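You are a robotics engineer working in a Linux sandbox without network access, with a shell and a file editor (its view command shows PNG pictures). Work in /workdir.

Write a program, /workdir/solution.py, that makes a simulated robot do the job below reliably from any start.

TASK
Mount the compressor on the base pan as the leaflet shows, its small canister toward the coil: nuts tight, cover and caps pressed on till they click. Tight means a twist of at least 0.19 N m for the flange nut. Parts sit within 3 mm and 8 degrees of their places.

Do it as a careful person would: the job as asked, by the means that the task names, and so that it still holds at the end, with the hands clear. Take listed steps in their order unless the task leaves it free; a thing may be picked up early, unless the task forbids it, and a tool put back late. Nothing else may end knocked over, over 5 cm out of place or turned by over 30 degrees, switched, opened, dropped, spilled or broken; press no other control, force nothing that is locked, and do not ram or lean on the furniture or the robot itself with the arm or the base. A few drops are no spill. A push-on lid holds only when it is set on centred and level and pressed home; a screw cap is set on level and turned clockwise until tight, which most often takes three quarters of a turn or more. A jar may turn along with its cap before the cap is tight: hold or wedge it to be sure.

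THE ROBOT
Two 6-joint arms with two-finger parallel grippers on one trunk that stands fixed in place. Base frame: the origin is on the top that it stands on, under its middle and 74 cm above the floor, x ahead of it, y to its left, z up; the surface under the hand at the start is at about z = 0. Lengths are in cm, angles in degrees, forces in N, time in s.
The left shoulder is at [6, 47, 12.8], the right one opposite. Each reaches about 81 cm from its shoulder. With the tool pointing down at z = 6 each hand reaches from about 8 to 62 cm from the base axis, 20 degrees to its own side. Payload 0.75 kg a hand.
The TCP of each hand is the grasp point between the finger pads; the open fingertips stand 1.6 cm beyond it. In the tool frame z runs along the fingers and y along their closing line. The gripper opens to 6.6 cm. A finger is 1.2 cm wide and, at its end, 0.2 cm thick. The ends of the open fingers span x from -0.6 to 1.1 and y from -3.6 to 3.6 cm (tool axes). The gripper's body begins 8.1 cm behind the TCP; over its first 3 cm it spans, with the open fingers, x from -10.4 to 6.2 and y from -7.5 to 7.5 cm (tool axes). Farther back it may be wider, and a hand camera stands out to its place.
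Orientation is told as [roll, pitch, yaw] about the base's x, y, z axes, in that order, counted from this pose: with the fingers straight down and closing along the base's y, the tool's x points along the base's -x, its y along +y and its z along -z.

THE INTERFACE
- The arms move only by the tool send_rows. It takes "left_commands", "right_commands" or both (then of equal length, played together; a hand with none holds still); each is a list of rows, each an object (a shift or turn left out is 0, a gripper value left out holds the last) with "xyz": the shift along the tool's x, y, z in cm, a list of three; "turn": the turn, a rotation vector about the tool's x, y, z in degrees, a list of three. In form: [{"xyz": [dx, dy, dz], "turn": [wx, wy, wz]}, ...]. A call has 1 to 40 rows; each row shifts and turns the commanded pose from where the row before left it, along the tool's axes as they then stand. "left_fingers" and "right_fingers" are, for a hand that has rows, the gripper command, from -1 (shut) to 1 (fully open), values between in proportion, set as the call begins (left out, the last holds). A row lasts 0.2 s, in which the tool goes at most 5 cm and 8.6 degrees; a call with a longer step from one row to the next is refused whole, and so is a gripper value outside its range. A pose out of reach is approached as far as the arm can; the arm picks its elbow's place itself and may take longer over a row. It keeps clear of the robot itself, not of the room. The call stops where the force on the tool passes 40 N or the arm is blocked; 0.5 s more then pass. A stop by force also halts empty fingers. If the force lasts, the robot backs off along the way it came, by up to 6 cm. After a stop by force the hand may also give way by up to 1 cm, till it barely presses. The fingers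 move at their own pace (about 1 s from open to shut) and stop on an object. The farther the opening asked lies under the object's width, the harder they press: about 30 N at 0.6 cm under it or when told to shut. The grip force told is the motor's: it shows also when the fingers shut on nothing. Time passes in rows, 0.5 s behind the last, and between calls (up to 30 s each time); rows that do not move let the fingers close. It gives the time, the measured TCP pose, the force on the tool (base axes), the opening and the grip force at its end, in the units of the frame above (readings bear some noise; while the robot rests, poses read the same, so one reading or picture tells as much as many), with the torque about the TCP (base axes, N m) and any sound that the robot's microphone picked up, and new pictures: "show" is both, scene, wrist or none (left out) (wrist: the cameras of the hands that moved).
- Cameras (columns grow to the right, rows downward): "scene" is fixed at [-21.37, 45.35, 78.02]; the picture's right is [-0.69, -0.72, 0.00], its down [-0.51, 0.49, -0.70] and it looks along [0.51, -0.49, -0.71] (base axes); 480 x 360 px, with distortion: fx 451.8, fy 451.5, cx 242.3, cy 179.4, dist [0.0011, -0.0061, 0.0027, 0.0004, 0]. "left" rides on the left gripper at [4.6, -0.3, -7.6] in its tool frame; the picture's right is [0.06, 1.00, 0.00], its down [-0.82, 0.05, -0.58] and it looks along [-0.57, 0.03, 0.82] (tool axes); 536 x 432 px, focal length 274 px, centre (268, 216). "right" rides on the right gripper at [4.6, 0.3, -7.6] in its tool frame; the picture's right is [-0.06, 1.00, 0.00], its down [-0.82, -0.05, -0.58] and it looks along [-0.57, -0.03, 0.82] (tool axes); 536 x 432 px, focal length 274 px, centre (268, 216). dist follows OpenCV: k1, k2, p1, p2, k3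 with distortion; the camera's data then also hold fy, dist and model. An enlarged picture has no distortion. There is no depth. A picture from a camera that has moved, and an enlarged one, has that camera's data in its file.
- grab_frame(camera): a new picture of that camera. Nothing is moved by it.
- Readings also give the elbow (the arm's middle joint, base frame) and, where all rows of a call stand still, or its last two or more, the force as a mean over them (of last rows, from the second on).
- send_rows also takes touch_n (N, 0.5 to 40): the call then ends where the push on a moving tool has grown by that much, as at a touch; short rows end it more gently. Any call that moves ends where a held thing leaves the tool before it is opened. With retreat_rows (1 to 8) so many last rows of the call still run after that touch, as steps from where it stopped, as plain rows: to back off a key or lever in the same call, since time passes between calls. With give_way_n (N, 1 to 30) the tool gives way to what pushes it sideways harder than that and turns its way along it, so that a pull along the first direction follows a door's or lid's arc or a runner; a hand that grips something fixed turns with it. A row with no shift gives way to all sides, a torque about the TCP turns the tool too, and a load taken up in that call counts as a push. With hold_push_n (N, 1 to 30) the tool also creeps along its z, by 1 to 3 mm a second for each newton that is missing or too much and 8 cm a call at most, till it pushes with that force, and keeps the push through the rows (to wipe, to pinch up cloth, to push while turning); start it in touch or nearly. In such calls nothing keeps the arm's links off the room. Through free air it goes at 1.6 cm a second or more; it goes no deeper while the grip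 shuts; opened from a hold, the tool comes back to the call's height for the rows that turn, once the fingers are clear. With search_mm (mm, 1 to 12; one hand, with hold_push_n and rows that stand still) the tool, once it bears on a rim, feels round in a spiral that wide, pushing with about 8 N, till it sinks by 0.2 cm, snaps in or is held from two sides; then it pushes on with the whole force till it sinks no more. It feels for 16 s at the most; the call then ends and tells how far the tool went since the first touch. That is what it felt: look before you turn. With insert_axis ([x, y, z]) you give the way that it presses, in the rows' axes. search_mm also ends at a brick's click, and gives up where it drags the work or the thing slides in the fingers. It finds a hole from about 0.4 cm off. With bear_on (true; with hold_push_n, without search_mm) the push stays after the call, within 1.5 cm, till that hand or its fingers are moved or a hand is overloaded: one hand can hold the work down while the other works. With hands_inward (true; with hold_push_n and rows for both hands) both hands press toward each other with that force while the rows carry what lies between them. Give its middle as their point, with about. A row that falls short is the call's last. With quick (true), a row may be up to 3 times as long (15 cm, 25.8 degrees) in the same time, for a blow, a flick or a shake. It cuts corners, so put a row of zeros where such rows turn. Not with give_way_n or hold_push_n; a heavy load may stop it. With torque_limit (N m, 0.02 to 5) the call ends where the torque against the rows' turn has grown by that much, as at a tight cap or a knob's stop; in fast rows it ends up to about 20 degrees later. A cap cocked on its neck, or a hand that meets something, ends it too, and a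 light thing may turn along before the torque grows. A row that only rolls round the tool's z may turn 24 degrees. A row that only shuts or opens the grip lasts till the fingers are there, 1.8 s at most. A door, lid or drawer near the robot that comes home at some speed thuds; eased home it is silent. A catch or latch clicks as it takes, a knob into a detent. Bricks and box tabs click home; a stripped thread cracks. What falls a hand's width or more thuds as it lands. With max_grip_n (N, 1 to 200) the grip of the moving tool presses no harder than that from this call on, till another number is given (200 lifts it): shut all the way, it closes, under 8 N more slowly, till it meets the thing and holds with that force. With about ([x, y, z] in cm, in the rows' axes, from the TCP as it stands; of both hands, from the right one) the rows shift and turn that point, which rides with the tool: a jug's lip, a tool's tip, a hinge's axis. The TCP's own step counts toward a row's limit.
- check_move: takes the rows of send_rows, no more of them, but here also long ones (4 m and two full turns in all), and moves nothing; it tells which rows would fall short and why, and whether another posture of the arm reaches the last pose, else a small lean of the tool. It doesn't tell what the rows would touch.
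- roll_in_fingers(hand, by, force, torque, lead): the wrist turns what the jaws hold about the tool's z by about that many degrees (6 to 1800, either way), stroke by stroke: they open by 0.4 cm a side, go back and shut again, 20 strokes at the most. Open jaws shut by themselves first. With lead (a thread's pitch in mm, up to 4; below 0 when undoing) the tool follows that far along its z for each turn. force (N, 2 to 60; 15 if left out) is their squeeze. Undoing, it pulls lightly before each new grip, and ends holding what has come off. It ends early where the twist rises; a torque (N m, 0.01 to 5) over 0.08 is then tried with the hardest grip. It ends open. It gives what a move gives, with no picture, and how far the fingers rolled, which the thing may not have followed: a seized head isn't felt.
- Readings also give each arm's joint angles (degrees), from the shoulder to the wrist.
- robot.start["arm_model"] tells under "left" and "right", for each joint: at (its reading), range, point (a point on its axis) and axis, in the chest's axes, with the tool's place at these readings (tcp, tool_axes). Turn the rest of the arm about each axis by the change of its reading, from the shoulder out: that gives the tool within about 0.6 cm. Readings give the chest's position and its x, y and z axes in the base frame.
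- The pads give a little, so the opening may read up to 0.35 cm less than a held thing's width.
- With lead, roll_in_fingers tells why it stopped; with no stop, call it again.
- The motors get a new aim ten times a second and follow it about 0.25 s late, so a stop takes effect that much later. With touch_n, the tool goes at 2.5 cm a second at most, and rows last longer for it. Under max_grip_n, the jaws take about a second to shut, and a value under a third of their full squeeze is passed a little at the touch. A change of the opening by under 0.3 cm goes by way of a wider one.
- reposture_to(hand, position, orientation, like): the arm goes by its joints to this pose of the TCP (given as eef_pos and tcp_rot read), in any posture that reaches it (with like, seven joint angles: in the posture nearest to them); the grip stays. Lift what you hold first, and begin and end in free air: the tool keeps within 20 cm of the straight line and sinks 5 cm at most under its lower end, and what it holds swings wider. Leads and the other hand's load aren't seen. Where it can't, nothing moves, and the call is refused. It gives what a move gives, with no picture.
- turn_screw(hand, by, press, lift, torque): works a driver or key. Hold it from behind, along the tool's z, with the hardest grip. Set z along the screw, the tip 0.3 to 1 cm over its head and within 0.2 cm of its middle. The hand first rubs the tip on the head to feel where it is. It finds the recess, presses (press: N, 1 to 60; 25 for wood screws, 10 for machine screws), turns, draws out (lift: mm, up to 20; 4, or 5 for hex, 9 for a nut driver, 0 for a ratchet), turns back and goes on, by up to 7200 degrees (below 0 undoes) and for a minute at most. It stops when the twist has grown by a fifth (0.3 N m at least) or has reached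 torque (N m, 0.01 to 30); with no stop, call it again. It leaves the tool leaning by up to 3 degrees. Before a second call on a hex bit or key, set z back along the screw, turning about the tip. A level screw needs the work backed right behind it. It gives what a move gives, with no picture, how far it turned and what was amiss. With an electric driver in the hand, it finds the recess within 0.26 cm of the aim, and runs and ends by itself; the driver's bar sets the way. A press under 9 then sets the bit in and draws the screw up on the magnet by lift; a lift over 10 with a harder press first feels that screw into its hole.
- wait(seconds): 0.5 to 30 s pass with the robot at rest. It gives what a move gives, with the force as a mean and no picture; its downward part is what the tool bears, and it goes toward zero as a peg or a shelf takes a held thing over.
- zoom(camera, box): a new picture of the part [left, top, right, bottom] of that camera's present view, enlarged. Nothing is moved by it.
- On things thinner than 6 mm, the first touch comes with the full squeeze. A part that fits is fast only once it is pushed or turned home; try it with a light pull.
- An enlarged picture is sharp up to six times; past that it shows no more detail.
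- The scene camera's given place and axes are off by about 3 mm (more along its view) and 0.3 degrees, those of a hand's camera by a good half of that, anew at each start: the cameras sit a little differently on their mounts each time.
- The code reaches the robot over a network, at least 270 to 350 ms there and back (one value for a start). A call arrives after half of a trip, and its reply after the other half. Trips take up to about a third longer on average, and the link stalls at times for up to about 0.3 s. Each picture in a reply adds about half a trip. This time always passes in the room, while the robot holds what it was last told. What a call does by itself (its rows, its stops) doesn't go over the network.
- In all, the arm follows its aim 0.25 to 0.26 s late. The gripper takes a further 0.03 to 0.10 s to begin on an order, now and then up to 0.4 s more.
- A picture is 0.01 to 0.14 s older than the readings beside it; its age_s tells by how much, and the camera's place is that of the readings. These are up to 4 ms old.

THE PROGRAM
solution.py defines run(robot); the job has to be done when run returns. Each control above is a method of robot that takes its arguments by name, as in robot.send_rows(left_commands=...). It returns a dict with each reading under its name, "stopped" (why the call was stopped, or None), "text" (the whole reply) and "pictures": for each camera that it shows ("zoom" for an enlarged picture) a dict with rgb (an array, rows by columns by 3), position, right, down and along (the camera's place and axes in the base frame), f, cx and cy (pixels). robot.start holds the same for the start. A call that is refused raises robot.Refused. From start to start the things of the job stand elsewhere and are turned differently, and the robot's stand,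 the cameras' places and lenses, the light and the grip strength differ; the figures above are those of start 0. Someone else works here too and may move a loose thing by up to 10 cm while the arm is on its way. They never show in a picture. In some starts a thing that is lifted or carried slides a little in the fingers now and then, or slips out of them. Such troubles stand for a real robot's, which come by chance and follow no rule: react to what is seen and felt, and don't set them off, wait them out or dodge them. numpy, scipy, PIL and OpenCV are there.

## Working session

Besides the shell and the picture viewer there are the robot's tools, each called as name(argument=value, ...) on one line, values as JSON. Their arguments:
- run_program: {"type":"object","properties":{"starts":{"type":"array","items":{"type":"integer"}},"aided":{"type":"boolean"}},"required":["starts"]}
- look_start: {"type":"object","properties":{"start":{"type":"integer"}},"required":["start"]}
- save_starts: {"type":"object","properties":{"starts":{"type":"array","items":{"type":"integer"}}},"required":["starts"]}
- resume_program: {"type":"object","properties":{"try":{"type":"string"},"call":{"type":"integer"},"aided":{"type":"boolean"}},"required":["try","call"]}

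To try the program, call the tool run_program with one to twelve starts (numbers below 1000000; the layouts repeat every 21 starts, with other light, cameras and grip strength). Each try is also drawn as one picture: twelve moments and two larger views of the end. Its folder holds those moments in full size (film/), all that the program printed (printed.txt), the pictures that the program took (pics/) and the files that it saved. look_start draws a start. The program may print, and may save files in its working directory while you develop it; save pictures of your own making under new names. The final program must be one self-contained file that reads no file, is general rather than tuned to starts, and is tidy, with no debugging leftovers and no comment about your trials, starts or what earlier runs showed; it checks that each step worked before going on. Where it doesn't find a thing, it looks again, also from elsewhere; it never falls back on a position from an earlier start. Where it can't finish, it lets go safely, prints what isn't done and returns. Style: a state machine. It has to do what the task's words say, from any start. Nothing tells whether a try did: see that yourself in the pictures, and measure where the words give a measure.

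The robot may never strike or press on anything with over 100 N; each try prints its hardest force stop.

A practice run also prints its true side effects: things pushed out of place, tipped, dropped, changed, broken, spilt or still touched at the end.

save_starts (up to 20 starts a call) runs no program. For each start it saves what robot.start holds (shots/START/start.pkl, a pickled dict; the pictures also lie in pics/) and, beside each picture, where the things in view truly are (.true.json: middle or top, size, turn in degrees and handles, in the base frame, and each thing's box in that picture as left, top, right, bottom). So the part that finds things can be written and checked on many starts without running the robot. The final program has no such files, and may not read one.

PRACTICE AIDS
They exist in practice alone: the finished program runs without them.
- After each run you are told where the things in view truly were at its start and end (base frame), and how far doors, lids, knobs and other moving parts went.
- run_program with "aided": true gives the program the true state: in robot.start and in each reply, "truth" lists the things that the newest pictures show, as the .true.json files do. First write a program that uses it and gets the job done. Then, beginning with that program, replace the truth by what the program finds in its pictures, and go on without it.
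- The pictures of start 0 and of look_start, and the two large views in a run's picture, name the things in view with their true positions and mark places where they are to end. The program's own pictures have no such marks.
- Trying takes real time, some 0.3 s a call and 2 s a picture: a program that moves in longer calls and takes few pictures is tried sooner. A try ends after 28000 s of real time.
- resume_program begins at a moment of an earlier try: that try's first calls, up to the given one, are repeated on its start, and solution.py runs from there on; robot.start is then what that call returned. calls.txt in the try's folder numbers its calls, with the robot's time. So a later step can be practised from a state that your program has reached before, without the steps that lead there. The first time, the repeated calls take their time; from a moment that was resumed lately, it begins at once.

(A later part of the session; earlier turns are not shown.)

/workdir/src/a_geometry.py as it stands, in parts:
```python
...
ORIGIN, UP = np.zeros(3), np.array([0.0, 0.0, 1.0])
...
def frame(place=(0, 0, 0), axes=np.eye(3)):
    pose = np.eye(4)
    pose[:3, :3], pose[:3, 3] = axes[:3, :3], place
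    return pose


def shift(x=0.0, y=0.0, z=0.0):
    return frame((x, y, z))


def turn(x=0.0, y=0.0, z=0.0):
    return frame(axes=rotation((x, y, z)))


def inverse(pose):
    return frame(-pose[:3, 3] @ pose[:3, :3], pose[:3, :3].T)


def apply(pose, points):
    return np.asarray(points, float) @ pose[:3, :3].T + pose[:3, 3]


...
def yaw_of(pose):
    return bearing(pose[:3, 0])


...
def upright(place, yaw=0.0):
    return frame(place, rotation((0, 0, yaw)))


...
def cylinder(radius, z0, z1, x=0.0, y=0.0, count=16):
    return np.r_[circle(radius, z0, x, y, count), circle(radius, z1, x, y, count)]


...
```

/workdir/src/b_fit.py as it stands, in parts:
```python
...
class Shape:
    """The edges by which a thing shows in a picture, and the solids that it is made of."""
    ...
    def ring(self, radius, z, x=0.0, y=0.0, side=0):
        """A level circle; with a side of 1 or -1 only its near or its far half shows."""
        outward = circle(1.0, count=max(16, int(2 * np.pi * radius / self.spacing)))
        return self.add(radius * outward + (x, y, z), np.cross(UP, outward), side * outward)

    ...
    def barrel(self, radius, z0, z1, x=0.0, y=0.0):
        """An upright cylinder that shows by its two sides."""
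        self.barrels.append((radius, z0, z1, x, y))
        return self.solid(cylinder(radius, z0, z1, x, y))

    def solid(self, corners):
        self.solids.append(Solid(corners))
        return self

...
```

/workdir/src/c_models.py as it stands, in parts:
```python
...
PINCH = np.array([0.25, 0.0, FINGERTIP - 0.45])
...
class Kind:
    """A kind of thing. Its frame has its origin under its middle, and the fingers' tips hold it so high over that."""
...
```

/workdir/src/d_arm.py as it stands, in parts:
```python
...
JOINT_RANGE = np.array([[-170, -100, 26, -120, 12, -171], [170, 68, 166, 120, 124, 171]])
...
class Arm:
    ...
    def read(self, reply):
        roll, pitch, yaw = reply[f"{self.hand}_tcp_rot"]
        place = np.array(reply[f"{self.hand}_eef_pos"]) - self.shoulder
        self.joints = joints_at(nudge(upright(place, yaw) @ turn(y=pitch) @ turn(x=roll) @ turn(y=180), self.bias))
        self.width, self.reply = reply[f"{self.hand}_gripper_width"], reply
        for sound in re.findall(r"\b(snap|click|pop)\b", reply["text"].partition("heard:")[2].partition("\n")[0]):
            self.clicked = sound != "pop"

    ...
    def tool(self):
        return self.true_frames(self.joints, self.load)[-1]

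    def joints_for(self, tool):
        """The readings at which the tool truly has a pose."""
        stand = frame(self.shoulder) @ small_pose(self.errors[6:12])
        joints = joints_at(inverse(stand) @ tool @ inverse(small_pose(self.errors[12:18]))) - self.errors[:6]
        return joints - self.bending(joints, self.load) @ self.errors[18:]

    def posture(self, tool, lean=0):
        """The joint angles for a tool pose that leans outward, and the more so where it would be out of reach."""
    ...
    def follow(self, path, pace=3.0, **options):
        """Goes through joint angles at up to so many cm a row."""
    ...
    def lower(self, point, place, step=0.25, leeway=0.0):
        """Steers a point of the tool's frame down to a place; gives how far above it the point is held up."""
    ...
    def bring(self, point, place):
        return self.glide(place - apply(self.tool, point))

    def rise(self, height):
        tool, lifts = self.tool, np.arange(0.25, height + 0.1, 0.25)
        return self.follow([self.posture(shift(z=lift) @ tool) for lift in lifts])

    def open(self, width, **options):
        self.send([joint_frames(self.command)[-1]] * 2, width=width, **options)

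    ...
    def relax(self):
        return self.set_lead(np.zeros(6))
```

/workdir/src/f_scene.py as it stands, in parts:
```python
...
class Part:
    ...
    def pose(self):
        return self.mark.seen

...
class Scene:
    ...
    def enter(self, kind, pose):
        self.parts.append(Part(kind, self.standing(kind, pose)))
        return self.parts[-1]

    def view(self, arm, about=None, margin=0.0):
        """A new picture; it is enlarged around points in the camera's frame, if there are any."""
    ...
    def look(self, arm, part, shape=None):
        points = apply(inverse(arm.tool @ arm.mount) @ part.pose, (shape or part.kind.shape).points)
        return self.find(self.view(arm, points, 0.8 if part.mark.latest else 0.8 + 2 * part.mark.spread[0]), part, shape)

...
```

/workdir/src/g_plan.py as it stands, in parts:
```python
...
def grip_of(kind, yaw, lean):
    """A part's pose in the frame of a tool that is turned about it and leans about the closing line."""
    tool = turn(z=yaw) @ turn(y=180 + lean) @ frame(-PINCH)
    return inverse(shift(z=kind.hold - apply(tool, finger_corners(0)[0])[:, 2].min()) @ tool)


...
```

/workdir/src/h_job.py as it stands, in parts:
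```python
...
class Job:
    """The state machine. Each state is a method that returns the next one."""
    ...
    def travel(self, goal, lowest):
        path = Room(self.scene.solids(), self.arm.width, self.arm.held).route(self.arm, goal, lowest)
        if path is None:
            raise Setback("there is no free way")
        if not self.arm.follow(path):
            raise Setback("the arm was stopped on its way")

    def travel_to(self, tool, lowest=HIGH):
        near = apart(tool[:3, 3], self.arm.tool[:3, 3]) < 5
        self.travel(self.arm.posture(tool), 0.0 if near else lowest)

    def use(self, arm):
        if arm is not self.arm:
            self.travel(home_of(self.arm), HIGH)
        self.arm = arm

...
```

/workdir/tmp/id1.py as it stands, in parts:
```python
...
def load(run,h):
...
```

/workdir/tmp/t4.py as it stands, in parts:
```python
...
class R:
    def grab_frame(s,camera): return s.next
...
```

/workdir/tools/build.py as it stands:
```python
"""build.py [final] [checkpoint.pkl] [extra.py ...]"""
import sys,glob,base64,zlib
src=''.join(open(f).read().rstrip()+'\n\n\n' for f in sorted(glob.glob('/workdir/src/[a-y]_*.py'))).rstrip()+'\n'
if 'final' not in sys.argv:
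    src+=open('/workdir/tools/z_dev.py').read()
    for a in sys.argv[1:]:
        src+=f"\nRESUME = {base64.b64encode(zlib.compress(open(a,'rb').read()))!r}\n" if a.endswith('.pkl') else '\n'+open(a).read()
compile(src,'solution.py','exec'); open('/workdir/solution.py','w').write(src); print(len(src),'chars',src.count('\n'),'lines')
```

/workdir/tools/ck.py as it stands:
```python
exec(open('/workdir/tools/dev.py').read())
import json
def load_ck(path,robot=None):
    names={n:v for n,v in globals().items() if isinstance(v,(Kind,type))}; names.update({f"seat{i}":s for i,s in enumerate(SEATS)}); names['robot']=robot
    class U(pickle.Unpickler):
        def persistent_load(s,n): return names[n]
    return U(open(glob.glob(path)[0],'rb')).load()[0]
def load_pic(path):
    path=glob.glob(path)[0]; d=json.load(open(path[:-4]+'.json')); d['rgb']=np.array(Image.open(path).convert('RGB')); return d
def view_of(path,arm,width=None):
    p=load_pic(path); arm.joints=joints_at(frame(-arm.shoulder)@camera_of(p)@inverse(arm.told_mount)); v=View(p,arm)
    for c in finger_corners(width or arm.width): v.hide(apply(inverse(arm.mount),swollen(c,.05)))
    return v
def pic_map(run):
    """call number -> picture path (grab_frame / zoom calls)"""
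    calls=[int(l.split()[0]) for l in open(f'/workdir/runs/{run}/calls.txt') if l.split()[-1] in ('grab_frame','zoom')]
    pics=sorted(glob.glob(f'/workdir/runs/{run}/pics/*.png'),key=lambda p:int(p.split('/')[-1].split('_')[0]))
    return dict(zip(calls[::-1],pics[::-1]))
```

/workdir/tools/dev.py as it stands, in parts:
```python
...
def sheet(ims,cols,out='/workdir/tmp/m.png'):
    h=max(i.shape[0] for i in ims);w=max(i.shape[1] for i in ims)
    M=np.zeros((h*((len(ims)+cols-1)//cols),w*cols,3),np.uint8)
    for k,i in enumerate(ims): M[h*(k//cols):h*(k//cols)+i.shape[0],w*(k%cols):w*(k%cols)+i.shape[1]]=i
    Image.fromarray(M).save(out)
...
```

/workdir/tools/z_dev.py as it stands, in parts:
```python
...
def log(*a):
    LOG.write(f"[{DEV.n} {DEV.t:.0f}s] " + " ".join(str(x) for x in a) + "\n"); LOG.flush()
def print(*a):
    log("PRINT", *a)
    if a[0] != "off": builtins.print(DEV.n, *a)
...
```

```bash
cd /workdir; W=130 tools/lg 043_start13 | sed -E 's/^\[[0-9]+\] //' 
```

```text
STATE tighten flange nut left w1.19
fit flange nut q0.82 s0.84 at[30.14 7.22 2.41] yaw92.9 tilt0.1 truth[30.4, 6.3, 3.1] yaw-179.0 tilt0 err[-0.26 0.92 -0.19]
open ang32.9 t6 0.066 Tz 0.073 lead6 0.054 w2.41 ((-179.0, [30.4, 6.3, 3.1]), -85.0)
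shut ang32.4 t6 0.047 Tz 0.045 lead6 -0.043 w1.39 ((-179.0, [30.4, 6.3, 3.1]), -85.0)
step-3 ang29.6 t6 0.037 Tz 0.038 lead6 0.037 w1.39 ((-179.0, [30.4, 6.3, 3.1]), -85.0)
step-6 ang26.6 t6 -0.013 Tz -0.007 lead6 0.069 w1.38 ((-178.0, [30.4, 6.3, 3.1]), -85.0)
step-9 ang23.5 t6 0.015 Tz 0.015 lead6 0.061 w1.31 ((-178.0, [30.4, 6.3, 3.1]), -85.0)
step-12 ang20.7 t6 -0.040 Tz -0.020 lead6 0.147 w1.28 ((-177.0, [30.4, 6.3, 3.1]), -85.0)
step-15 ang17.4 t6 -0.043 Tz -0.025 lead6 0.056 w1.27 ((-176.0, [30.4, 6.3, 3.1]), -85.0)
step-18 ang14.8 t6 0.019 Tz 0.033 lead6 0.183 w1.23 ((-176.0, [30.4, 6.3, 3.1]), -85.0)
step-21 ang12.1 t6 0.138 Tz 0.163 lead6 0.171 w1.22 ((-176.0, [30.4, 6.3, 3.1]), -85.0)
step-24 ang9.1 t6 0.112 Tz 0.128 lead6 0.114 w1.24 ((-177.0, [30.4, 6.3, 3.1]), -85.0)
free ang9.2 t6 -0.016 Tz -0.028 lead6 0.033 w2.45 ((-177.0, [30.4, 6.3, 3.1]), -85.0)
fit flange nut q0.81 s1.00 at[30.17 7.18 2.39] yaw95.2 tilt0.0 truth[30.4, 6.3, 3.1] yaw-177.0 tilt0 err[-0.23 0.88 -0.21]
open ang-25.4 t6 -0.132 Tz -0.155 lead6 -0.054 w2.45 ((-177.0, [30.4, 6.3, 3.1]), -85.0)
shut ang-25.3 t6 -0.028 Tz -0.033 lead6 -0.035 w1.41 ((-176.0, [30.2, 6.4, 3.1]), -85.0)
step3 ang-22.9 t6 -0.101 Tz -0.145 lead6 -0.109 w1.42 ((-176.0, [30.2, 6.4, 3.1]), -85.0)
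step6 ang-19.6 t6 -0.080 Tz -0.145 lead6 -0.032 w1.42 ((-176.0, [30.2, 6.4, 3.1]), -85.0)
step9 ang-16.7 t6 -0.058 Tz -0.095 lead6 -0.083 w1.41 ((-176.0, [30.2, 6.4, 3.1]), -85.0)
step12 ang-13.8 t6 -0.069 Tz -0.112 lead6 -0.074 w1.41 ((-176.0, [30.2, 6.4, 3.1]), -85.0)
step15 ang-10.9 t6 -0.053 Tz -0.095 lead6 -0.101 w1.4 ((-176.0, [30.2, 6.4, 3.1]), -85.0)
step18 ang-7.9 t6 -0.037 Tz -0.083 lead6 -0.105 w1.39 ((-176.0, [30.2, 6.4, 3.1]), -85.0)
step21 ang-4.9 t6 -0.040 Tz -0.075 lead6 -0.050 w1.38 ((-176.0, [30.2, 6.4, 3.1]), -85.0)
step24 ang-1.7 t6 -0.033 Tz -0.055 lead6 -0.049 w1.34 ((-176.0, [30.2, 6.4, 3.1]), -85.0)
step27 ang1.3 t6 0.002 Tz -0.025 lead6 -0.087 w1.35 ((-176.0, [30.2, 6.4, 3.1]), -85.0)
step30 ang4.0 t6 0.016 Tz -0.013 lead6 -0.116 w1.3 ((-176.0, [30.2, 6.4, 3.1]), -85.0)
step33 ang7.3 t6 0.037 Tz 0.000 lead6 -0.021 w1.27 ((-176.0, [30.2, 6.4, 3.1]), -85.0)
step36 ang10.2 t6 0.017 Tz -0.018 lead6 -0.081 w1.26 ((-176.0, [30.2, 6.4, 3.1]), -85.0)
step39 ang12.8 t6 -0.107 Tz -0.125 lead6 -0.139 w1.25 ((-176.0, [30.2, 6.4, 3.1]), -85.0)
step42 ang15.6 t6 -0.112 Tz -0.133 lead6 -0.219 w1.25 ((-176.0, [30.2, 6.4, 3.1]), -85.0)
step45 ang18.6 t6 -0.136 Tz -0.163 lead6 -0.132 w1.25 ((-174.0, [30.2, 6.4, 3.1]), -85.0)
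step48 ang21.6 t6 -0.108 Tz -0.133 lead6 -0.163 w1.26 ((-171.0, [30.2, 6.4, 3.1]), -85.0)
free ang21.8 t6 0.025 Tz 0.048 lead6 0.063 w2.44 ((-170.0, [30.1, 6.5, 3.1]), -84.0)
fit flange nut q0.83 s0.89 at[29.94 7.39 2.4 ] yaw40.2 tilt0.2 truth[30.1, 6.5, 3.1] yaw-170.0 tilt0 err[-0.16 0.89 -0.2 ]
!! []
!! []
open ang35.9 t6 -0.060 Tz -0.075 lead6 0.000 w2.44 ((-170.0, [30.1, 6.5, 3.1]), -84.0)
shut ang36.1 t6 -0.050 Tz -0.030 lead6 0.014 w1.36 ((-170.0, [30.1, 6.5, 3.1]), -84.0)
step-3 ang33.0 t6 -0.018 Tz -0.013 lead6 0.039 w1.36 ((-169.0, [30.1, 6.5, 3.1]), -84.0)
step-6 ang30.2 t6 -0.023 Tz 0.000 lead6 0.084 w1.33 ((-168.0, [30.1, 6.5, 3.1]), -84.0)
step-9 ang27.1 t6 -0.054 Tz -0.045 lead6 0.067 w1.28 ((-167.0, [30.1, 6.6, 3.1]), -84.0)
step-12 ang24.6 t6 0.000 Tz 0.025 lead6 0.184 w1.26 ((-166.0, [30.0, 6.6, 3.1]), -84.0)
step-15 ang21.8 t6 0.084 Tz 0.117 lead6 0.221 w1.26 ((-166.0, [30.0, 6.7, 3.1]), -84.0)
step-18 ang18.9 t6 0.105 Tz 0.143 lead6 0.282 w1.26 ((-169.0, [30.0, 6.7, 3.1]), -84.0)
step-21 ang16.2 t6 0.206 Tz 0.210 lead6 0.247 w1.26 ((-171.0, [30.0, 6.7, 3.1]), -84.0)
step-24 ang13.1 t6 0.172 Tz 0.203 lead6 0.339 w1.24 ((-173.0, [30.0, 6.7, 3.1]), -84.0)
step-27 ang9.9 t6 0.163 Tz 0.208 lead6 0.245 w1.25 ((-174.0, [30.0, 6.7, 3.1]), -84.0)
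step-30 ang7.0 t6 0.188 Tz 0.218 lead6 0.292 w1.28 ((-175.0, [30.0, 6.7, 3.1]), -84.0)
step-33 ang4.4 t6 0.157 Tz 0.185 lead6 0.418 w1.29 ((-175.0, [30.0, 6.7, 3.1]), -84.0)
step-36 ang1.2 t6 0.147 Tz 0.170 lead6 0.329 w1.32 ((-176.0, [30.0, 6.7, 3.1]), -84.0)
step-39 ang-1.9 t6 0.139 Tz 0.175 lead6 0.333 w1.37 ((-176.0, [30.0, 6.7, 3.1]), -84.0)
step-42 ang-4.8 t6 0.135 Tz 0.172 lead6 0.280 w1.38 ((-176.0, [30.0, 6.7, 3.1]), -84.0)
step-45 ang-7.9 t6 0.124 Tz 0.155 lead6 0.378 w1.38 ((-176.0, [30.0, 6.7, 3.1]), -84.0)
step-48 ang-10.6 t6 0.127 Tz 0.138 lead6 0.389 w0.0 ((-176.0, [30.0, 6.7, 3.1]), -84.0)
!! ['stopped in row 1 (left hand): the held thing left the tool; the commanded pose is now the measured one']
step-51 ang-11.1 t6 -0.045 Tz -0.050 lead6 0.000 w0.0 ((-176.0, [30.0, 6.7, 3.1]), -84.0)
step-54 ang-13.6 t6 0.067 Tz 0.090 lead6 0.175 w0.0 ((-176.0, [30.0, 6.7, 3.1]), -84.0)
step-57 ang-16.5 t6 0.059 Tz 0.083 lead6 0.170 w0.0 ((-176.0, [30.0, 6.7, 3.1]), -84.0)
step-60 ang-19.6 t6 0.086 Tz 0.092 lead6 0.177 w0.0 ((-176.0, [30.0, 6.7, 3.1]), -84.0)
free ang-19.2 t6 -0.055 Tz -0.055 lead6 0.093 w2.41 ((-176.0, [30.0, 6.7, 3.1]), -84.0)
fit flange nut q0.83 s1.00 at[29.79 7.55 2.41] yaw34.7 tilt0.0 truth[30.0, 6.7, 3.1] yaw-176.0 tilt0 err[-0.21 0.85 -0.19]
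!! []
open ang34.6 t6 0.065 Tz 0.078 lead6 0.054 w2.41 ((-176.0, [30.0, 6.7, 3.1]), -84.0)
shut ang34.6 t6 0.086 Tz 0.092 lead6 0.023 w1.39 ((-176.0, [30.0, 6.7, 3.1]), -84.0)
step-3 ang31.8 t6 0.001 Tz 0.035 lead6 0.150 w1.36 ((-176.0, [30.0, 6.7, 3.1]), -84.0)
step-6 ang28.7 t6 0.004 Tz 0.025 lead6 0.178 w1.34 ((-176.0, [29.9, 6.7, 3.1]), -84.0)
step-9 ang25.7 t6 0.027 Tz 0.045 lead6 0.149 w1.31 ((-175.0, [29.9, 6.7, 3.1]), -84.0)
step-12 ang22.8 t6 -0.037 Tz -0.013 lead6 0.245 w1.3 ((-174.0, [29.9, 6.7, 3.1]), -84.0)
step-15 ang19.6 t6 0.008 Tz 0.028 lead6 0.177 w1.24 ((-174.0, [29.9, 6.7, 3.1]), -84.0)
step-18 ang17.1 t6 0.058 Tz 0.100 lead6 0.268 w1.26 ((-173.0, [29.9, 6.7, 3.1]), -84.0)
step-21 ang14.3 t6 0.146 Tz 0.178 lead6 0.309 w1.24 ((-174.0, [29.9, 6.7, 3.1]), -84.0)
step-24 ang11.4 t6 0.164 Tz 0.200 lead6 0.347 w1.26 ((-175.0, [29.9, 6.6, 3.1]), -84.0)
free ang11.5 t6 -0.006 Tz 0.013 lead6 0.133 w2.34 ((-175.0, [29.9, 6.6, 3.1]), -84.0)
```

```bash
cd /workdir && W=230 tools/mv 043_start13 | grep -v "glide\|swing" | grep rows1 | awk '{print $1, $9, $(NF-7),$(NF-6),$(NF-5),$(NF-4),$(NF-3),$(NF-2),$(NF-1),$NF}' | sed -n 22,52p; python3 tools/tight.py '042_*' | cut -c1-150; python3 - <<'EOF'
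import json
for t in json.load(open('/workdir/shots/0/pics/000_scene.true.json'))['things']:
    if 'nut' in t['name']: print(t)
EOF
```

```text
696 -2.8 F[5.1 -5.4 1.1] T[0.06 0.1 -0.25] w1.25 g20.4
702 -2.8 F[4.5 -7.0 0.4] T[0.02 0.09 -0.28] w1.25 g19.8
708 -2.8 F[5.2 -6.2 0.0] T[0.1 0.05 -0.25] w1.26 g20.4
737 2.8 F[3.3 -5.8 0.5] T[0.17 0.01 0.01] w1.36 g19.9
743 2.8 F[-0.2 -2.6 0.1] T[-0.05 -0.11 0.04] w1.33 g20.3
749 2.8 F[1.2 -3.1 -0.5] T[-0.02 -0.12 0.01] w1.28 g19.8
755 2.8 F[-3.0 2.4 0.0] T[-0.04 -0.07 0.1] w1.26 g20.1
761 2.8 F[-2.8 2.1 0.0] T[0.03 -0.03 0.15] w1.26 g19.8
767 2.8 F[-5.3 5.0 0.2] T[0.03 -0.04 0.21] w1.26 g19.8
773 2.8 F[-4.2 3.9 0.1] T[-0.02 -0.02 0.29] w1.26 g20.4
779 2.8 F[-5.2 4.5 0.4] T[-0.04 -0.07 0.23] w1.24 g19.6
785 2.8 F[-4.8 5.2 -0.2] T[0.01 -0.1 0.25] w1.25 g20.2
791 2.8 F[-4.3 4.2 -4.1] T[-0.04 -0.11 0.25] w1.28 g19.9
797 2.8 F[-5.0 4.7 -3.3] T[-0.01 -0.06 0.26] w1.29 g19.6
803 2.8 F[-4.1 5.5 -1.8] T[-0.01 -0.02 0.17] w1.32 g19.9
809 2.8 F[-5.5 4.2 -3.6] T[-0.05 -0.1 0.22] w1.37 g20.2
815 2.8 F[-4.9 4.5 -3.7] T[-0.02 -0.1 0.18] w1.38 g20.0
821 2.8 F[-5.1 4.9 -0.6] T[-0.01 -0.06 0.15] w1.38 g19.8
827 2.8 F[-6.0 5.1 1.0] T[-0.06 -0.03 0.11] w0.0 g13.6
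833 2.8 measured one ['stopped in row 1 (left h
839 2.8 F[-6.4 5.6 0.9] T[0.01 -0.06 0.09] w0.0 g14.1
845 2.8 F[-5.8 5.4 0.4] T[0.01 -0.06 0.15] w0.0 g14.3
851 2.8 F[-5.7 5.8 1.2] T[-0.03 -0.03 0.12] w0.0 g14.2
880 2.8 F[1.8 1.4 -1.3] T[-0.07 -0.05 0.03] w1.36 g20.4
886 2.8 F[-1.5 3.8 0.0] T[-0.05 -0.07 0.06] w1.34 g20.5
892 2.8 F[-1.5 4.4 -0.4] T[-0.05 -0.05 0.02] w1.31 g19.9
898 2.8 F[-3.5 7.1 0.3] T[0.0 -0.09 0.04] w1.3 g20.3
904 2.8 F[-2.9 6.5 -0.2] T[-0.07 -0.05 0.05] w1.24 g19.8
910 2.8 F[-3.2 7.6 -0.3] T[-0.03 -0.1 0.18] w1.26 g20.3
916 2.8 F[-2.0 3.8 1.1] T[0.02 -0.05 0.24] w1.24 g19.8
922 2.8 F[-3.4 6.3 0.1] T[0.01 -0.03 0.28] w1.26 g19.9
0 l20 g 29.8 free [0.09 0.12]  R*0.02,-0.02/1.26 T0.12,0.16/1.39 T0.21,0.22/1.39 T0.22,0.24/1.36
0 r36 g 30.0 free  T0.21,0.26/1.38 T*-0.11,-0.11/0.02 R*-0.20,-0.31/1.4 T0.08,0.16/1.39 T0.15,0.21/1.38
0 r20 g 29.6 free [0.05 0.09]  R*-0.06,-0.12/1.23 T-0.00,0.04/1.34 T0.03,0.05/1.3 T0.06,0.06/1.32
10 l20 g 26.8 free [0.17 0.22]  R0.15,0.17/1.38 T0.24,0.26/1.32 T0.29,0.30/1.34 T0.28,0.28/1.31
10 r36 g 26.9 free [0.05 0.13]  R*-0.09,-0.12/1.27 T0.30,0.41/1.22 T0.28,0.36/1.25 T0.35,0.44/1.23
10 r20 g 26.9 free [0.04 0.08]  R*-0.06,-0.08/1.28 T-0.09,-0.06/1.24 T-0.02,-0.01/1.24 T-0.04,-0.01/1.24
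11 l-30 g 33.5 free [0.01 0.08]  R*-0.02,-0.08/1.23 T*-0.01,0.01/1.23
13 l20 g 20.1 free [0.1  0.12]  R0.15,0.20/1.19 T0.16,0.19/1.41 T0.17,0.19/1.42 T0.13,0.17/1.4
13 l-30 g 19.8 free [0.07 0.11] 1.28 R0.10,0.14/1.41 T0.27,0.29/1.28 R0.10,0.14/1.39 T0.34,0.37/1.29 T0.35,0.39/1.25
13 r20 g 20.3 free [0.18 0.2 ]  R0.19,0.22/1.33 T0.11,0.15/1.23 T0.15,0.18/1.22 T0.11,0.14/1.24
15 l20 g 25.9 free [0.08 0.1 ]  R0.14,0.17/1.25 T0.17,0.20/1.41 T0.14,0.18/1.41 T0.14,0.18/1.38
15 r-20 g 26.3 free [0.12 0.14]  R*-0.07,-0.10/1.28 T0.23,0.26/1.41 T0.24,0.28/1.38 T0.27,0.29/1.39
15 r-20 g 26.1 free [0.02 0.08]  R*0.00,-0.04/1.23 T-0.01,0.05/1.3 T-0.10,-0.04/1.28 T-0.10,-0.06/1.28
16 l20 g 33.3 free [0.09 0.12]  R*0.03,-0.01/1.25 T0.17,0.18/1.36 T0.13,0.18/1.38 T0.15,0.19/1.38
16 l29 g 33.5 free [-0.01  0.08]  R*-0.12,-0.15/1.24 T0.37,0.42/1.24 T0.42,0.49/1.23 T0.40,0.41/1.23
16 r20 g 33.3 free [0.05 0.07]  R*-0.00,-0.03/1.22 T0.09,0.12/1.34 T0.09,0.13/1.36 T*-0.10,-0.10/1.27
17 l20 g 20.9 free [0.06 0.08]  R0.09,0.10/1.34 T0.12,0.15/1.41 T0.18,0.18/1.41 T0.17,0.19/1.42
17 l-30 g 20.6 free [0.19 0.2 ]  R*-0.08,-0.14/1.24 T0.03,0.05/1.23 T0.09,0.11/1.28 T0.02,0.01/1.27
17 r36 g 20.8 free [0.04 0.11]  R0.13,0.19/1.21 T0.12,0.17/1.22 T0.05,0.14/1.24 T0.09,0.14/1.23
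19 l20 g 25.0 free [0.08 0.11]  R*-0.17,-0.21/1.34 T0.32,0.35/1.27 T0.30,0.34/1.29 T0.27,0.30/1.28
19 r29 g 24.9 free [0.04 0.11]  R*-0.03,-0.08/1.26 T0.30,0.37/1.33 T0.22,0.29/1.3 T0.36,0.39/1.3
19 r20 g 25.0 free [0.04 0.09]  R*-0.01,-0.04/1.29 T0.03,0.06/1.26 T0.01,0.04/1.25 T0.01,0.04/1.24
5 l20 g 32.6 free [0.08 0.12]  R*-0.07,-0.12/1.26 T0.23,0.27/1.33 T0.27,0.31/1.35 T0.26,0.31/1.36
5 r29 g 32.1 free  1.21 T0.11,0.11/0.0 R*0.08,0.10/1.35 T0.04,0.09/1.26 T0.05,0.07/1.23 T0.05,0.04/1.24
5 r29 g 32.1 free [0.03 0.08]  R*-0.01,-0.04/1.24 T0.14,0.20/1.37 T0.13,0.21/1.34 T0.16,0.24/1.37
8 l20 g 32.6 free [0.05 0.09]  R*-0.04,-0.08/1.22 T0.24,0.28/1.39 T*-0.02,-0.05/1.24
8 l-30 g 32.4 free [0.03 0.08]  R*-0.03,-0.05/1.25 T0.01,0.00/1.22 T0.03,0.07/1.29 T0.10,0.13/1.27
8 r20 g 32.5 free [0.   0.06]  R*-0.00,-0.03/1.25 T0.24,0.27/1.41 T0.22,0.26/1.41 T0.18,0.22/1.38
{'name': 'flange nut', 'centre': [31.7, -24.2, 0.5], 'size': [1.8, 1.7, 1.0], 'yaw': -59.0, 'tilt': 0, 'foot_top_z': [0.0, 1.0], 'box': [291, 148, 297, 155]}
{'name': 'flange nut', 'centre': [47.3, -3.6, 0.5], 'size': [1.8, 1.7, 1.0], 'yaw': -6.0, 'tilt': 0, 'foot_top_z': [0.0, 1.0], 'box': [189, 156, 196, 162]}
{'name': 'nut driver', 'centre': [33.0, -39.0, 9.3], 'size': [3.0, 3.0, 17.2], 'yaw': -90.0, 'tilt': 0, 'foot_top_z': [0.7, 17.9], 'box': [326, 66, 342, 113]}
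```

```bash
cd /workdir && cat > exp/drv1.py <<'EOF'
def guess_shape(R=3.05,H=0.5,r=1.35,h=6.0,g=1.5,g0=11,g1=17):
    s=Shape(0.2).ring(R,0,side=1).ring(R,H).solid(cylinder(R,0,H)).barrel(r,H,h).ring(r,H,side=1).ring(r,h)
    return s.barrel(g,g0,g1).ring(1.18,17.9)
DRV = Kind("nut driver", guess_shape(), "brass", 3.0, 17.9, 12.0, least_quality=0.35)
def tighten(self):
    scene, arm = self.scene, self.arm
    arm.relax(); arm.open(2.8); arm.rise(3); self.use(self.arms[1]); arm = self.arm; arm.open(6.6)
    place = scene.fixtures[-1].middle * (1, 1, 0); del scene.fixtures[-2:]
    drv = scene.enter(DRV, frame(place))
    def keep(name, v):
        pickle.dump(dict(rgb=v.rgb, f=v.f, centre=v.centre, camera=v.camera, pose=drv.pose, tool=arm.tool), open(name + ".pkl", "wb"))
    for i, (yaw, back, z) in enumerate(((0, 3, 23), (90, 7, 21), (-90, 10, 16), (0, 0, 21))):
        with suppress(Setback):
            self.travel_to(upright(drv.pose[:3, 3], yaw) @ shift(-back, 0, z) @ turn(y=180), 22)
            scene.look(arm, drv); keep(f"v{i}", scene.view(arm, apply(inverse(arm.tool @ arm.mount) @ drv.pose, DRV.shape.points), 0.5))
    grip = grip_of(DRV, -yaw_of(drv.pose), 0); pinch = apply(drv.pose @ inverse(grip), PINCH)
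    arm.bring(PINCH, pinch + 6 * UP); arm.lower(PINCH, pinch, 0.6); keep("open", scene.view(arm)); arm.open(0); log("w", arm.width); keep("shut", scene.view(arm))
    arm.load = 1; arm.rise(8); keep("up", scene.view(arm))
    keep("uptip", scene.view(arm, apply(inverse(arm.mount) @ grip, cylinder(1, 0.7, 4)), 0.5)); log(DEV.truth)
    left = self.arms[0]
    self.travel(arm.posture(upright((32, -8, 32), 0) @ turn(y=180)), 28)
    left.follow([left.posture(upright((24, 8, 22), -65) @ turn(y=180 - 35))])
    for name, z0, z1 in (("side", 0, 18), ("sidetip", 0, 5), ("sidehandle", 8, 18)):
        keep(name, scene.view(left, apply(inverse(left.tool @ left.mount) @ arm.tool @ grip, cylinder(1.5, z0, z1)), 0.5))
    log(DEV.truth)
    eye = (left.tool @ left.mount)[:3, 3]; at = np.array([22, -17, 33.]); z = (eye - at) / np.linalg.norm(eye - at); y = np.cross(UP, z); y /= np.linalg.norm(y)
    arm.follow([arm.posture(upright((25, -20, 33), 60) @ turn(y=180))])
    arm.follow([np.clip(arm.joints_for(frame(at, np.c_[np.cross(y, z), y, z])), *JOINT_RANGE)])
    keep("bore", scene.view(left, apply(inverse(left.tool @ left.mount) @ arm.tool @ grip, cylinder(1.2, 0.5, 1.5)), 0.8)); log(DEV.truth)
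    return None
Job.tighten = tighten
EOF
python3 tools/build.py runs/042_start13/ck_0530_tighten.pkl exp/drv1.py
```

```text
406766 chars 1941 lines
```

resume_program(try="042_start13", call=530, aided=true)

```text
start 13: the program ran to its end; ended at 1278 s after 58 calls; force stops 0; side effects: none; picture: runs/044_start13/film.png
truly, at the start (base frame, cm): compressor middle [28.6, 26.6, 6.4], turned 28.0 degrees; rubber grommet middle [15.3, -15.2, 0.8], turned 157.0 degrees; rubber grommet middle [16.6, -36.2, 0.8], turned 105.0 degrees; rubber grommet middle [13.8, -10.5, 0.8], turned -170.0 degrees; overload protector middle [46.8, 27.6, 0.7], turned -65.0 degrees; flange nut middle [36.8, -20.8, 0.5], turned 138.0 degrees; flange nut middle [46.2, -10.4, 0.5], turned -67.0 degrees; terminal cover middle [47.6, 43.5, 1.2], turned 28.0 degrees; red pipe cap middle [50.4, 29.4, 0.8], turned -33.0 degrees; blue pipe cap middle [31.4, 46.2, 0.8], turned 156.0 degrees; base pan middle [31.0, 0.0, 3.9], turned -90.0 degrees; leaflet middle [62.6, 0.5, 13.3], turned -81.0 degrees; nut driver middle [33.0, -39.0, 9.3], turned -90.0 degrees
truly, at the end (base frame, cm): compressor middle [27.4, 1.0, 8.7], turned -85.0 degrees; rubber grommet middle [22.1, 0.6, 1.5], turned -64.0 degrees; overload protector middle [46.8, 27.6, 0.7], turned -65.0 degrees; flange nut middle [30.4, 6.3, 3.1], turned -179.0 degrees; terminal cover middle [47.6, 43.5, 1.2], turned 28.0 degrees; red pipe cap middle [50.4, 29.4, 0.8], turned -33.0 degrees; blue pipe cap middle [31.4, 46.2, 0.8], turned 156.0 degrees; base pan middle [29.9, 1.2, 3.9], turned -85.0 degrees; nut driver middle [33.0, -39.0, 9.3], turned -88.0 degrees; leaflet middle [62.6, 0.5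, 13.3], turned -81.0 degrees
```

```bash
cd /workdir; W=250 tools/lg 044_start13; ls runs/044_start13/*.pkl; sed -n 1,40p tools/dev.py | cut -c1-200; cat > tmp/t.py <<'EOF'
exec(open('/workdir/tools/ck.py').read())
R=sys.argv[1]
ims=[pickle.load(open(f'/workdir/runs/{R}/{n}.pkl','rb'))['rgb'].clip(0,255).astype(np.uint8) for n in sys.argv[2:]]
sheet([cv2.resize(i,(536,432)) for i in ims],3)
EOF
python3 tmp/t.py 044_start13 v0 v1 v2 v3 open shut
```

```text
[530] STATE tighten flange nut left w1.19
[538] fit nut driver q0.46 s1.00 at[32.9 -38.45 -0.04] yaw-0.0 tilt0.2 truth[33.0, -39.0, 9.3] yaw-90.0 tilt0 err[-0.12 0.54 -0.39]
[543] fit nut driver q0.49 s1.00 at[32.9 -38.25 -0.01] yaw0.0 tilt0.3 truth[33.0, -39.0, 9.3] yaw-90.0 tilt0 err[-0.16 0.74 -0.36]
[548] fit nut driver q0.51 s1.00 at[32.89 -38.54 0.01] yaw-0.1 tilt0.4 truth[33.0, -39.0, 9.3] yaw-90.0 tilt0 err[-0.17 0.45 -0.34]
[553] fit nut driver q0.46 s1.00 at[32.99 -38.57 -0.02] yaw0.0 tilt0.3 truth[33.0, -39.0, 9.3] yaw-90.0 tilt0 err[-0.04 0.45 -0.37]
[566] lower 10 miss [0.05 0.03 -0.01] lead [0.36 0.52 0.53 0.11 -0.21 0.03]
[569] w 2.91
[572] !! ['stopped in row 30 (right hand): the held thing left the tool; the commanded pose is now the measured one']
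[576] [{'name': 'compressor', 'centre': [27.4, 1.0, 8.7], 'size': [12.6, 13.1, 12.8], 'yaw': -85.0, 'tilt': 0, 'foot_top_z': [2.3, 15.1]}, {'name': 'rubber grommet', 'centre': [22.1, 0.6, 1.5], 'size': [2.4, 2.3, 1.6], 'yaw': -64.0, 'tilt': 0, 'foot_
[584] [{'name': 'compressor', 'centre': [27.4, 1.0, 8.7], 'size': [12.6, 13.1, 12.8], 'yaw': -85.0, 'tilt': 0, 'foot_top_z': [2.3, 15.1]}, {'name': 'rubber grommet', 'centre': [22.1, 0.6, 1.5], 'size': [2.4, 2.3, 1.6], 'yaw': -64.0, 'tilt': 0, 'foot_
[588] [{'name': 'compressor', 'centre': [27.4, 1.0, 8.7], 'size': [12.6, 13.1, 12.8], 'yaw': -85.0, 'tilt': 0, 'foot_top_z': [2.3, 15.1]}, {'name': 'rubber grommet', 'centre': [22.1, 0.6, 1.5], 'size': [2.4, 2.3, 1.6], 'yaw': -64.0, 'tilt': 0, 'foot_
runs/044_start13/bore.pkl
runs/044_start13/ck_0530_tighten.pkl
runs/044_start13/open.pkl
runs/044_start13/shut.pkl
runs/044_start13/side.pkl
runs/044_start13/sidehandle.pkl
runs/044_start13/sidetip.pkl
runs/044_start13/up.pkl
runs/044_start13/uptip.pkl
runs/044_start13/v0.pkl
runs/044_start13/v1.pkl
runs/044_start13/v2.pkl
runs/044_start13/v3.pkl
import sys,glob,pickle
for f in sorted(glob.glob('/workdir/src/[a-y]_*.py')): exec(compile(open(f).read(),f,'exec'))
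np.set_printoptions(suppress=True,precision=3,linewidth=170)
from PIL import Image
def campose(pic):
    U,_,V=np.linalg.svd(np.array([pic['right'],pic['down'],pic['along']]).T)
    return frame(pic['position'],U@V)
def draw(view,items,scale=1,text=None):
    im=np.ascontiguousarray(view.rgb.clip(0,255).astype(np.uint8)); im[view.clear==0]=im[view.clear==0]//2+np.array([0,0,60],np.uint8)
    im=cv2.resize(im,None,fx=scale,fy=scale,interpolation=cv2.INTER_CUBIC)
    for k,(s,p) in enumerate(items):
        for u in view.trace(s,p)[1]:
            x,y=np.floor((u+.5)*scale).astype(int)
            if 0<=x<im.shape[1] and 0<=y<im.shape[0]: im[y:y+2,x:x+2]=[(255,255,0),(255,0,255),(0,255,255)][k%3]
    if text: cv2.putText(im,text,(3,14),0,.45,(255,255,0),1,cv2.LINE_AA)
    return im
def sheet(ims,cols,out='/workdir/tmp/m.png'):
    h=max(i.shape[0] for i in ims);w=max(i.shape[1] for i in ims)
    M=np.zeros((h*((len(ims)+cols-1)//cols),w*cols,3),np.uint8)
    for k,i in enumerate(ims): M[h*(k//cols):h*(k//cols)+i.shape[0],w*(k%cols):w*(k%cols)+i.shape[1]]=i
    Image.fromarray(M).save(out)
def onplane(pic,u,z):
    C=campose(pic); d=C[:3,:3]@np.array([(u[0]-pic['cx'])/pic['f'],(u[1]-pic['cy'])/pic['f'],1]); return C[:3,3]+d*(z-C[2,3])/d[2]
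def plot(series,w=1500,h=170,title=''):
    im=np.full((h,w,3),255,np.uint8); lo=min(np.min(s) for s in series); hi=max(np.max(s) for s in series)+1e-9
    for s,c in zip(series,[(200,0,0),(0,0,220),(0,150,0),(0,0,0)]):
        P=np.c_[np.linspace(5,w-5,len(s)),h-6-(np.array(s)-lo)/(hi-lo)*(h-12)].round().astype(np.int32); cv2.polylines(im,[P],False,c,1,cv2.LINE_AA)
        for p in P: cv2.circle(im,tuple(p),1,c,-1)
    cv2.putText(im,f'{title} {lo:.2f}..{hi:.2f}',(3,14),0,.45,(0,0,0),1,cv2.LINE_AA); im[-1]=0
    return im
```

View /workdir/tmp/m.png

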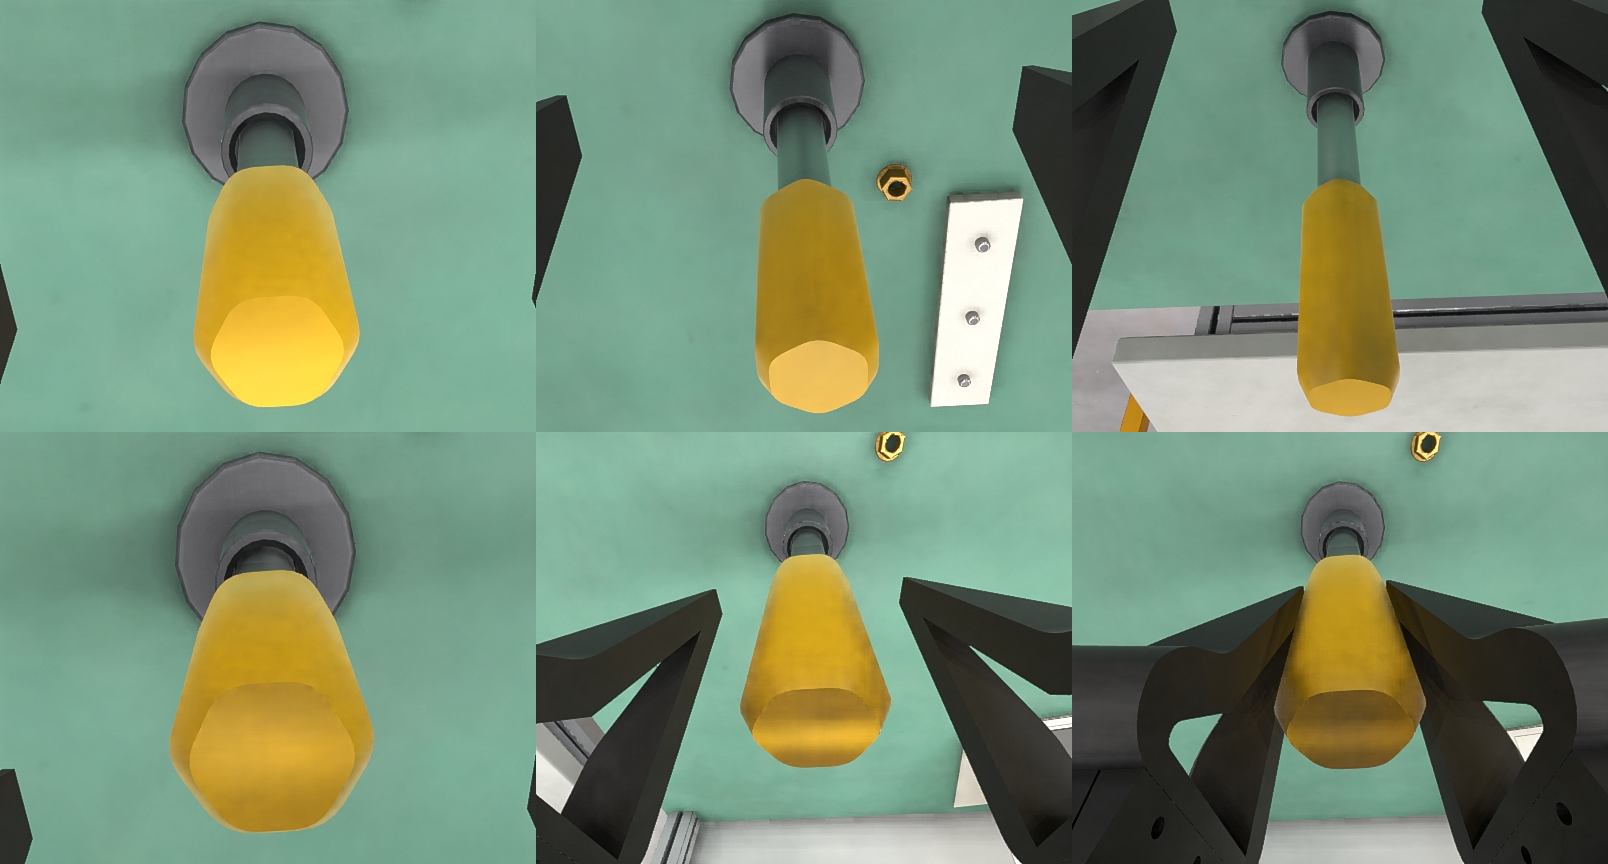

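```bash
cd /workdir && W=250 tools/mv 044_start13 564 573; cat runs/044_start13/calls.txt | sed -n 565,575p; ls runs/044_start13 runs/044_start13/film; grep -n "roll_in\|slip\|slid" NOTES* notes* 2>/dev/null | head
```

```text
564 r rows2 [0.04 -0.05 0.6 0. 0. 0. ] pos[33.4 -38.86 14.79] F[0.6 -0.1 3.7] T[0.04 0.09 -0.03] w6.59 g0.0
 glide [-0.03 -0.01 -0.6 ] went [-0.04 -0.03 -0.62 -0. 0.1 -0.01] lead [0.31 0.38 0.69 0.11 -0.23 -0.02]
565 r rows2 [0.03 0.03 0.6 0. 0. 0. ] pos[33.37 -38.86 14.19] F[2.1 -0.5 3.6] T[0.01 0.14 0.05] w6.59 g0.1
 glide [-0.01 0. -0.6 ] went [-0.02 -0. -0.6 -0.01 -0. -0.01] lead [0.35 0.42 0.65 0.11 -0.23 0.02]
566 r rows2 [0.02 0. 0.6 0. 0. 0. ] pos[33.32 -38.88 13.58] F[1.0 -0.7 2.5] T[-0.03 0.1 0.09] w6.59 g0.0
 glide [0. 0. -0.6] went [-0.04 -0.02 -0.61 -0. -0. -0.01] lead [0.36 0.52 0.53 0.11 -0.21 0.03]
569 r rows2 [0. 0. 0. 0. 0. 0.] {'right_fingers': -1.0} pos[33.26 -38.89 13.52] F[2.7 0.2 3.9] T[-0.09 0.1 0.02] w2.91 g19.8
572 r rows32 [-0.75 0.06 -9.01 -0.5 -1.7 0.1 ] pos[33.47 -38.74 20.63] F[0.5 1.9 1.4] T[-0.03 0.01 -0.03] w0.01 g15.9 stopped in row 30 (right hand): the held thing left the tool; the commanded pose is now the measured one ['stopped in row 30 (right 
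565 1236.2 s send_rows
566 1237.4 s send_rows
567 1238.7 s wait
568 1239.0 s grab_frame
569 1241.0 s send_rows
570 1242.3 s wait
571 1242.7 s grab_frame
572 1249.5 s send_rows
573 1250.8 s wait
574 1251.1 s grab_frame
575 1252.6 s wait
runs/044_start13:
bore.pkl
calls.txt
ck_0530_tighten.pkl
film
film.png
fit_0538.jpg
fit_0543.jpg
fit_0548.jpg
fit_0553.jpg
log.txt
moves.txt
open.pkl
pics
printed.txt
shut.pkl
side.pkl
sidehandle.pkl
sidetip.pkl
solution.py
up.pkl
uptip.pkl
v0.pkl
v1.pkl
v2.pkl
v3.pkl

runs/044_start13/film:
00_1167s.png
01_1167s.png
02_1167s.png
03_1229s.png
04_1229s.png
05_1229s.png
06_1229s.png
07_1229s.png
08_1229s.png
09_1278s.png
10_1278s.png
11_1278s.png
```

```bash
cd /workdir && python3 tmp/t.py 044_start13 up uptip
```

```text
(no output)
```

View /workdir/tmp/m.png

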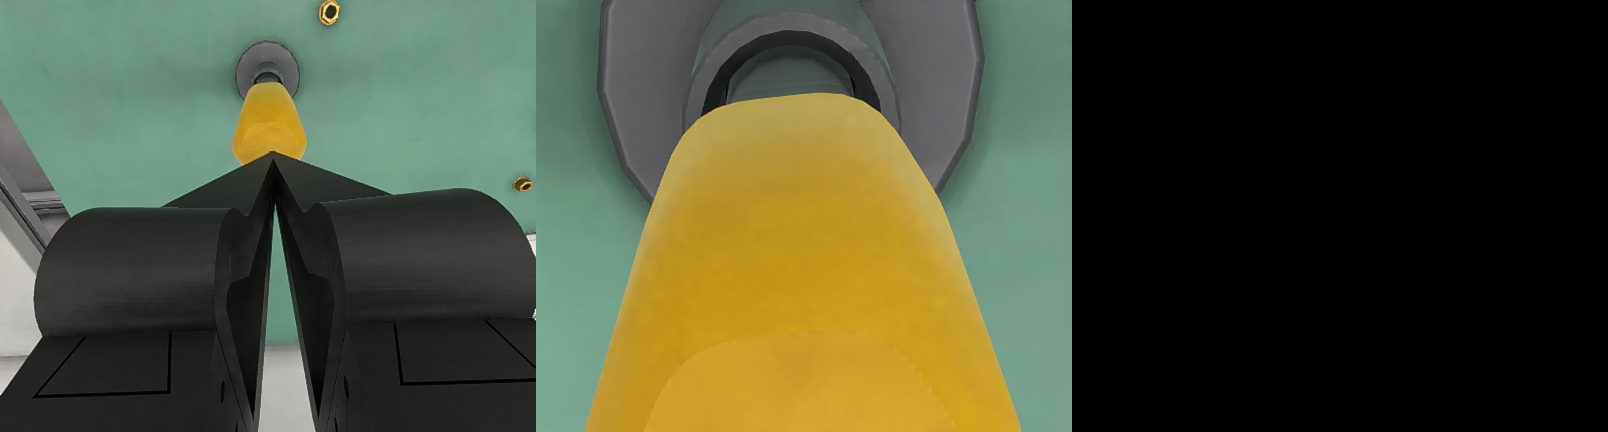

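```bash
cd /workdir && python3 - <<'EOF'
s=open('exp/drv1.py').read()
s=s.replace("((0, 3, 23), (90, 7, 21), (-90, 10, 16), (0, 0, 21))","((0, 3, 23), (30, 0, 21))").replace("grip_of(DRV, -yaw_of(drv.pose), 0)","grip_of(DRV, 30-yaw_of(drv.pose), 0)")
s=s.replace("arm.load = 1; arm.rise(8); keep","""arm.load = 1
    for k in range(8):
        arm.rise(1); DEV.grab_frame(camera="right"); log(arm.tool[:3, 3], arm.width, arm.reply["right_force"], [t for t in DEV.truth if "driver" in t["name"]])
    keep""")
open('exp/drv1.py','w').write(s)
EOF
python3 tools/build.py runs/042_start13/ck_0530_tighten.pkl exp/drv1.py
```

```text
406914 chars 1944 lines
```

resume_program(try="042_start13", call=530, aided=true)

```text
start 13: the program ran to its end; ended at 1264 s after 63 calls; force stops 0; side effects: none; picture: runs/045_start13/film.png
truly, at the start (base frame, cm): compressor middle [28.6, 26.6, 6.4], turned 28.0 degrees; rubber grommet middle [15.3, -15.2, 0.8], turned 157.0 degrees; rubber grommet middle [16.6, -36.2, 0.8], turned 105.0 degrees; rubber grommet middle [13.8, -10.5, 0.8], turned -170.0 degrees; overload protector middle [46.8, 27.6, 0.7], turned -65.0 degrees; flange nut middle [36.8, -20.8, 0.5], turned 138.0 degrees; flange nut middle [46.2, -10.4, 0.5], turned -67.0 degrees; terminal cover middle [47.6, 43.5, 1.2], turned 28.0 degrees; red pipe cap middle [50.4, 29.4, 0.8], turned -33.0 degrees; blue pipe cap middle [31.4, 46.2, 0.8], turned 156.0 degrees; base pan middle [31.0, 0.0, 3.9], turned -90.0 degrees; leaflet middle [62.6, 0.5, 13.3], turned -81.0 degrees; nut driver middle [33.0, -39.0, 9.3], turned -90.0 degrees
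truly, at the end (base frame, cm): compressor middle [27.4, 1.0, 8.7], turned -85.0 degrees; rubber grommet middle [22.1, 0.6, 1.5], turned -64.0 degrees; overload protector middle [46.8, 27.6, 0.7], turned -65.0 degrees; flange nut middle [30.4, 6.3, 3.1], turned -179.0 degrees; terminal cover middle [47.6, 43.5, 1.2], turned 28.0 degrees; red pipe cap middle [50.4, 29.4, 0.8], turned -33.0 degrees; blue pipe cap middle [31.4, 46.2, 0.8], turned 156.0 degrees; base pan middle [29.9, 1.2, 3.9], turned -85.0 degrees; nut driver middle [33.0, -39.0, 9.5], turned -89.0 degrees; leaflet middle [62.6, 0.5, 13.3], turned -81.0 degrees
```

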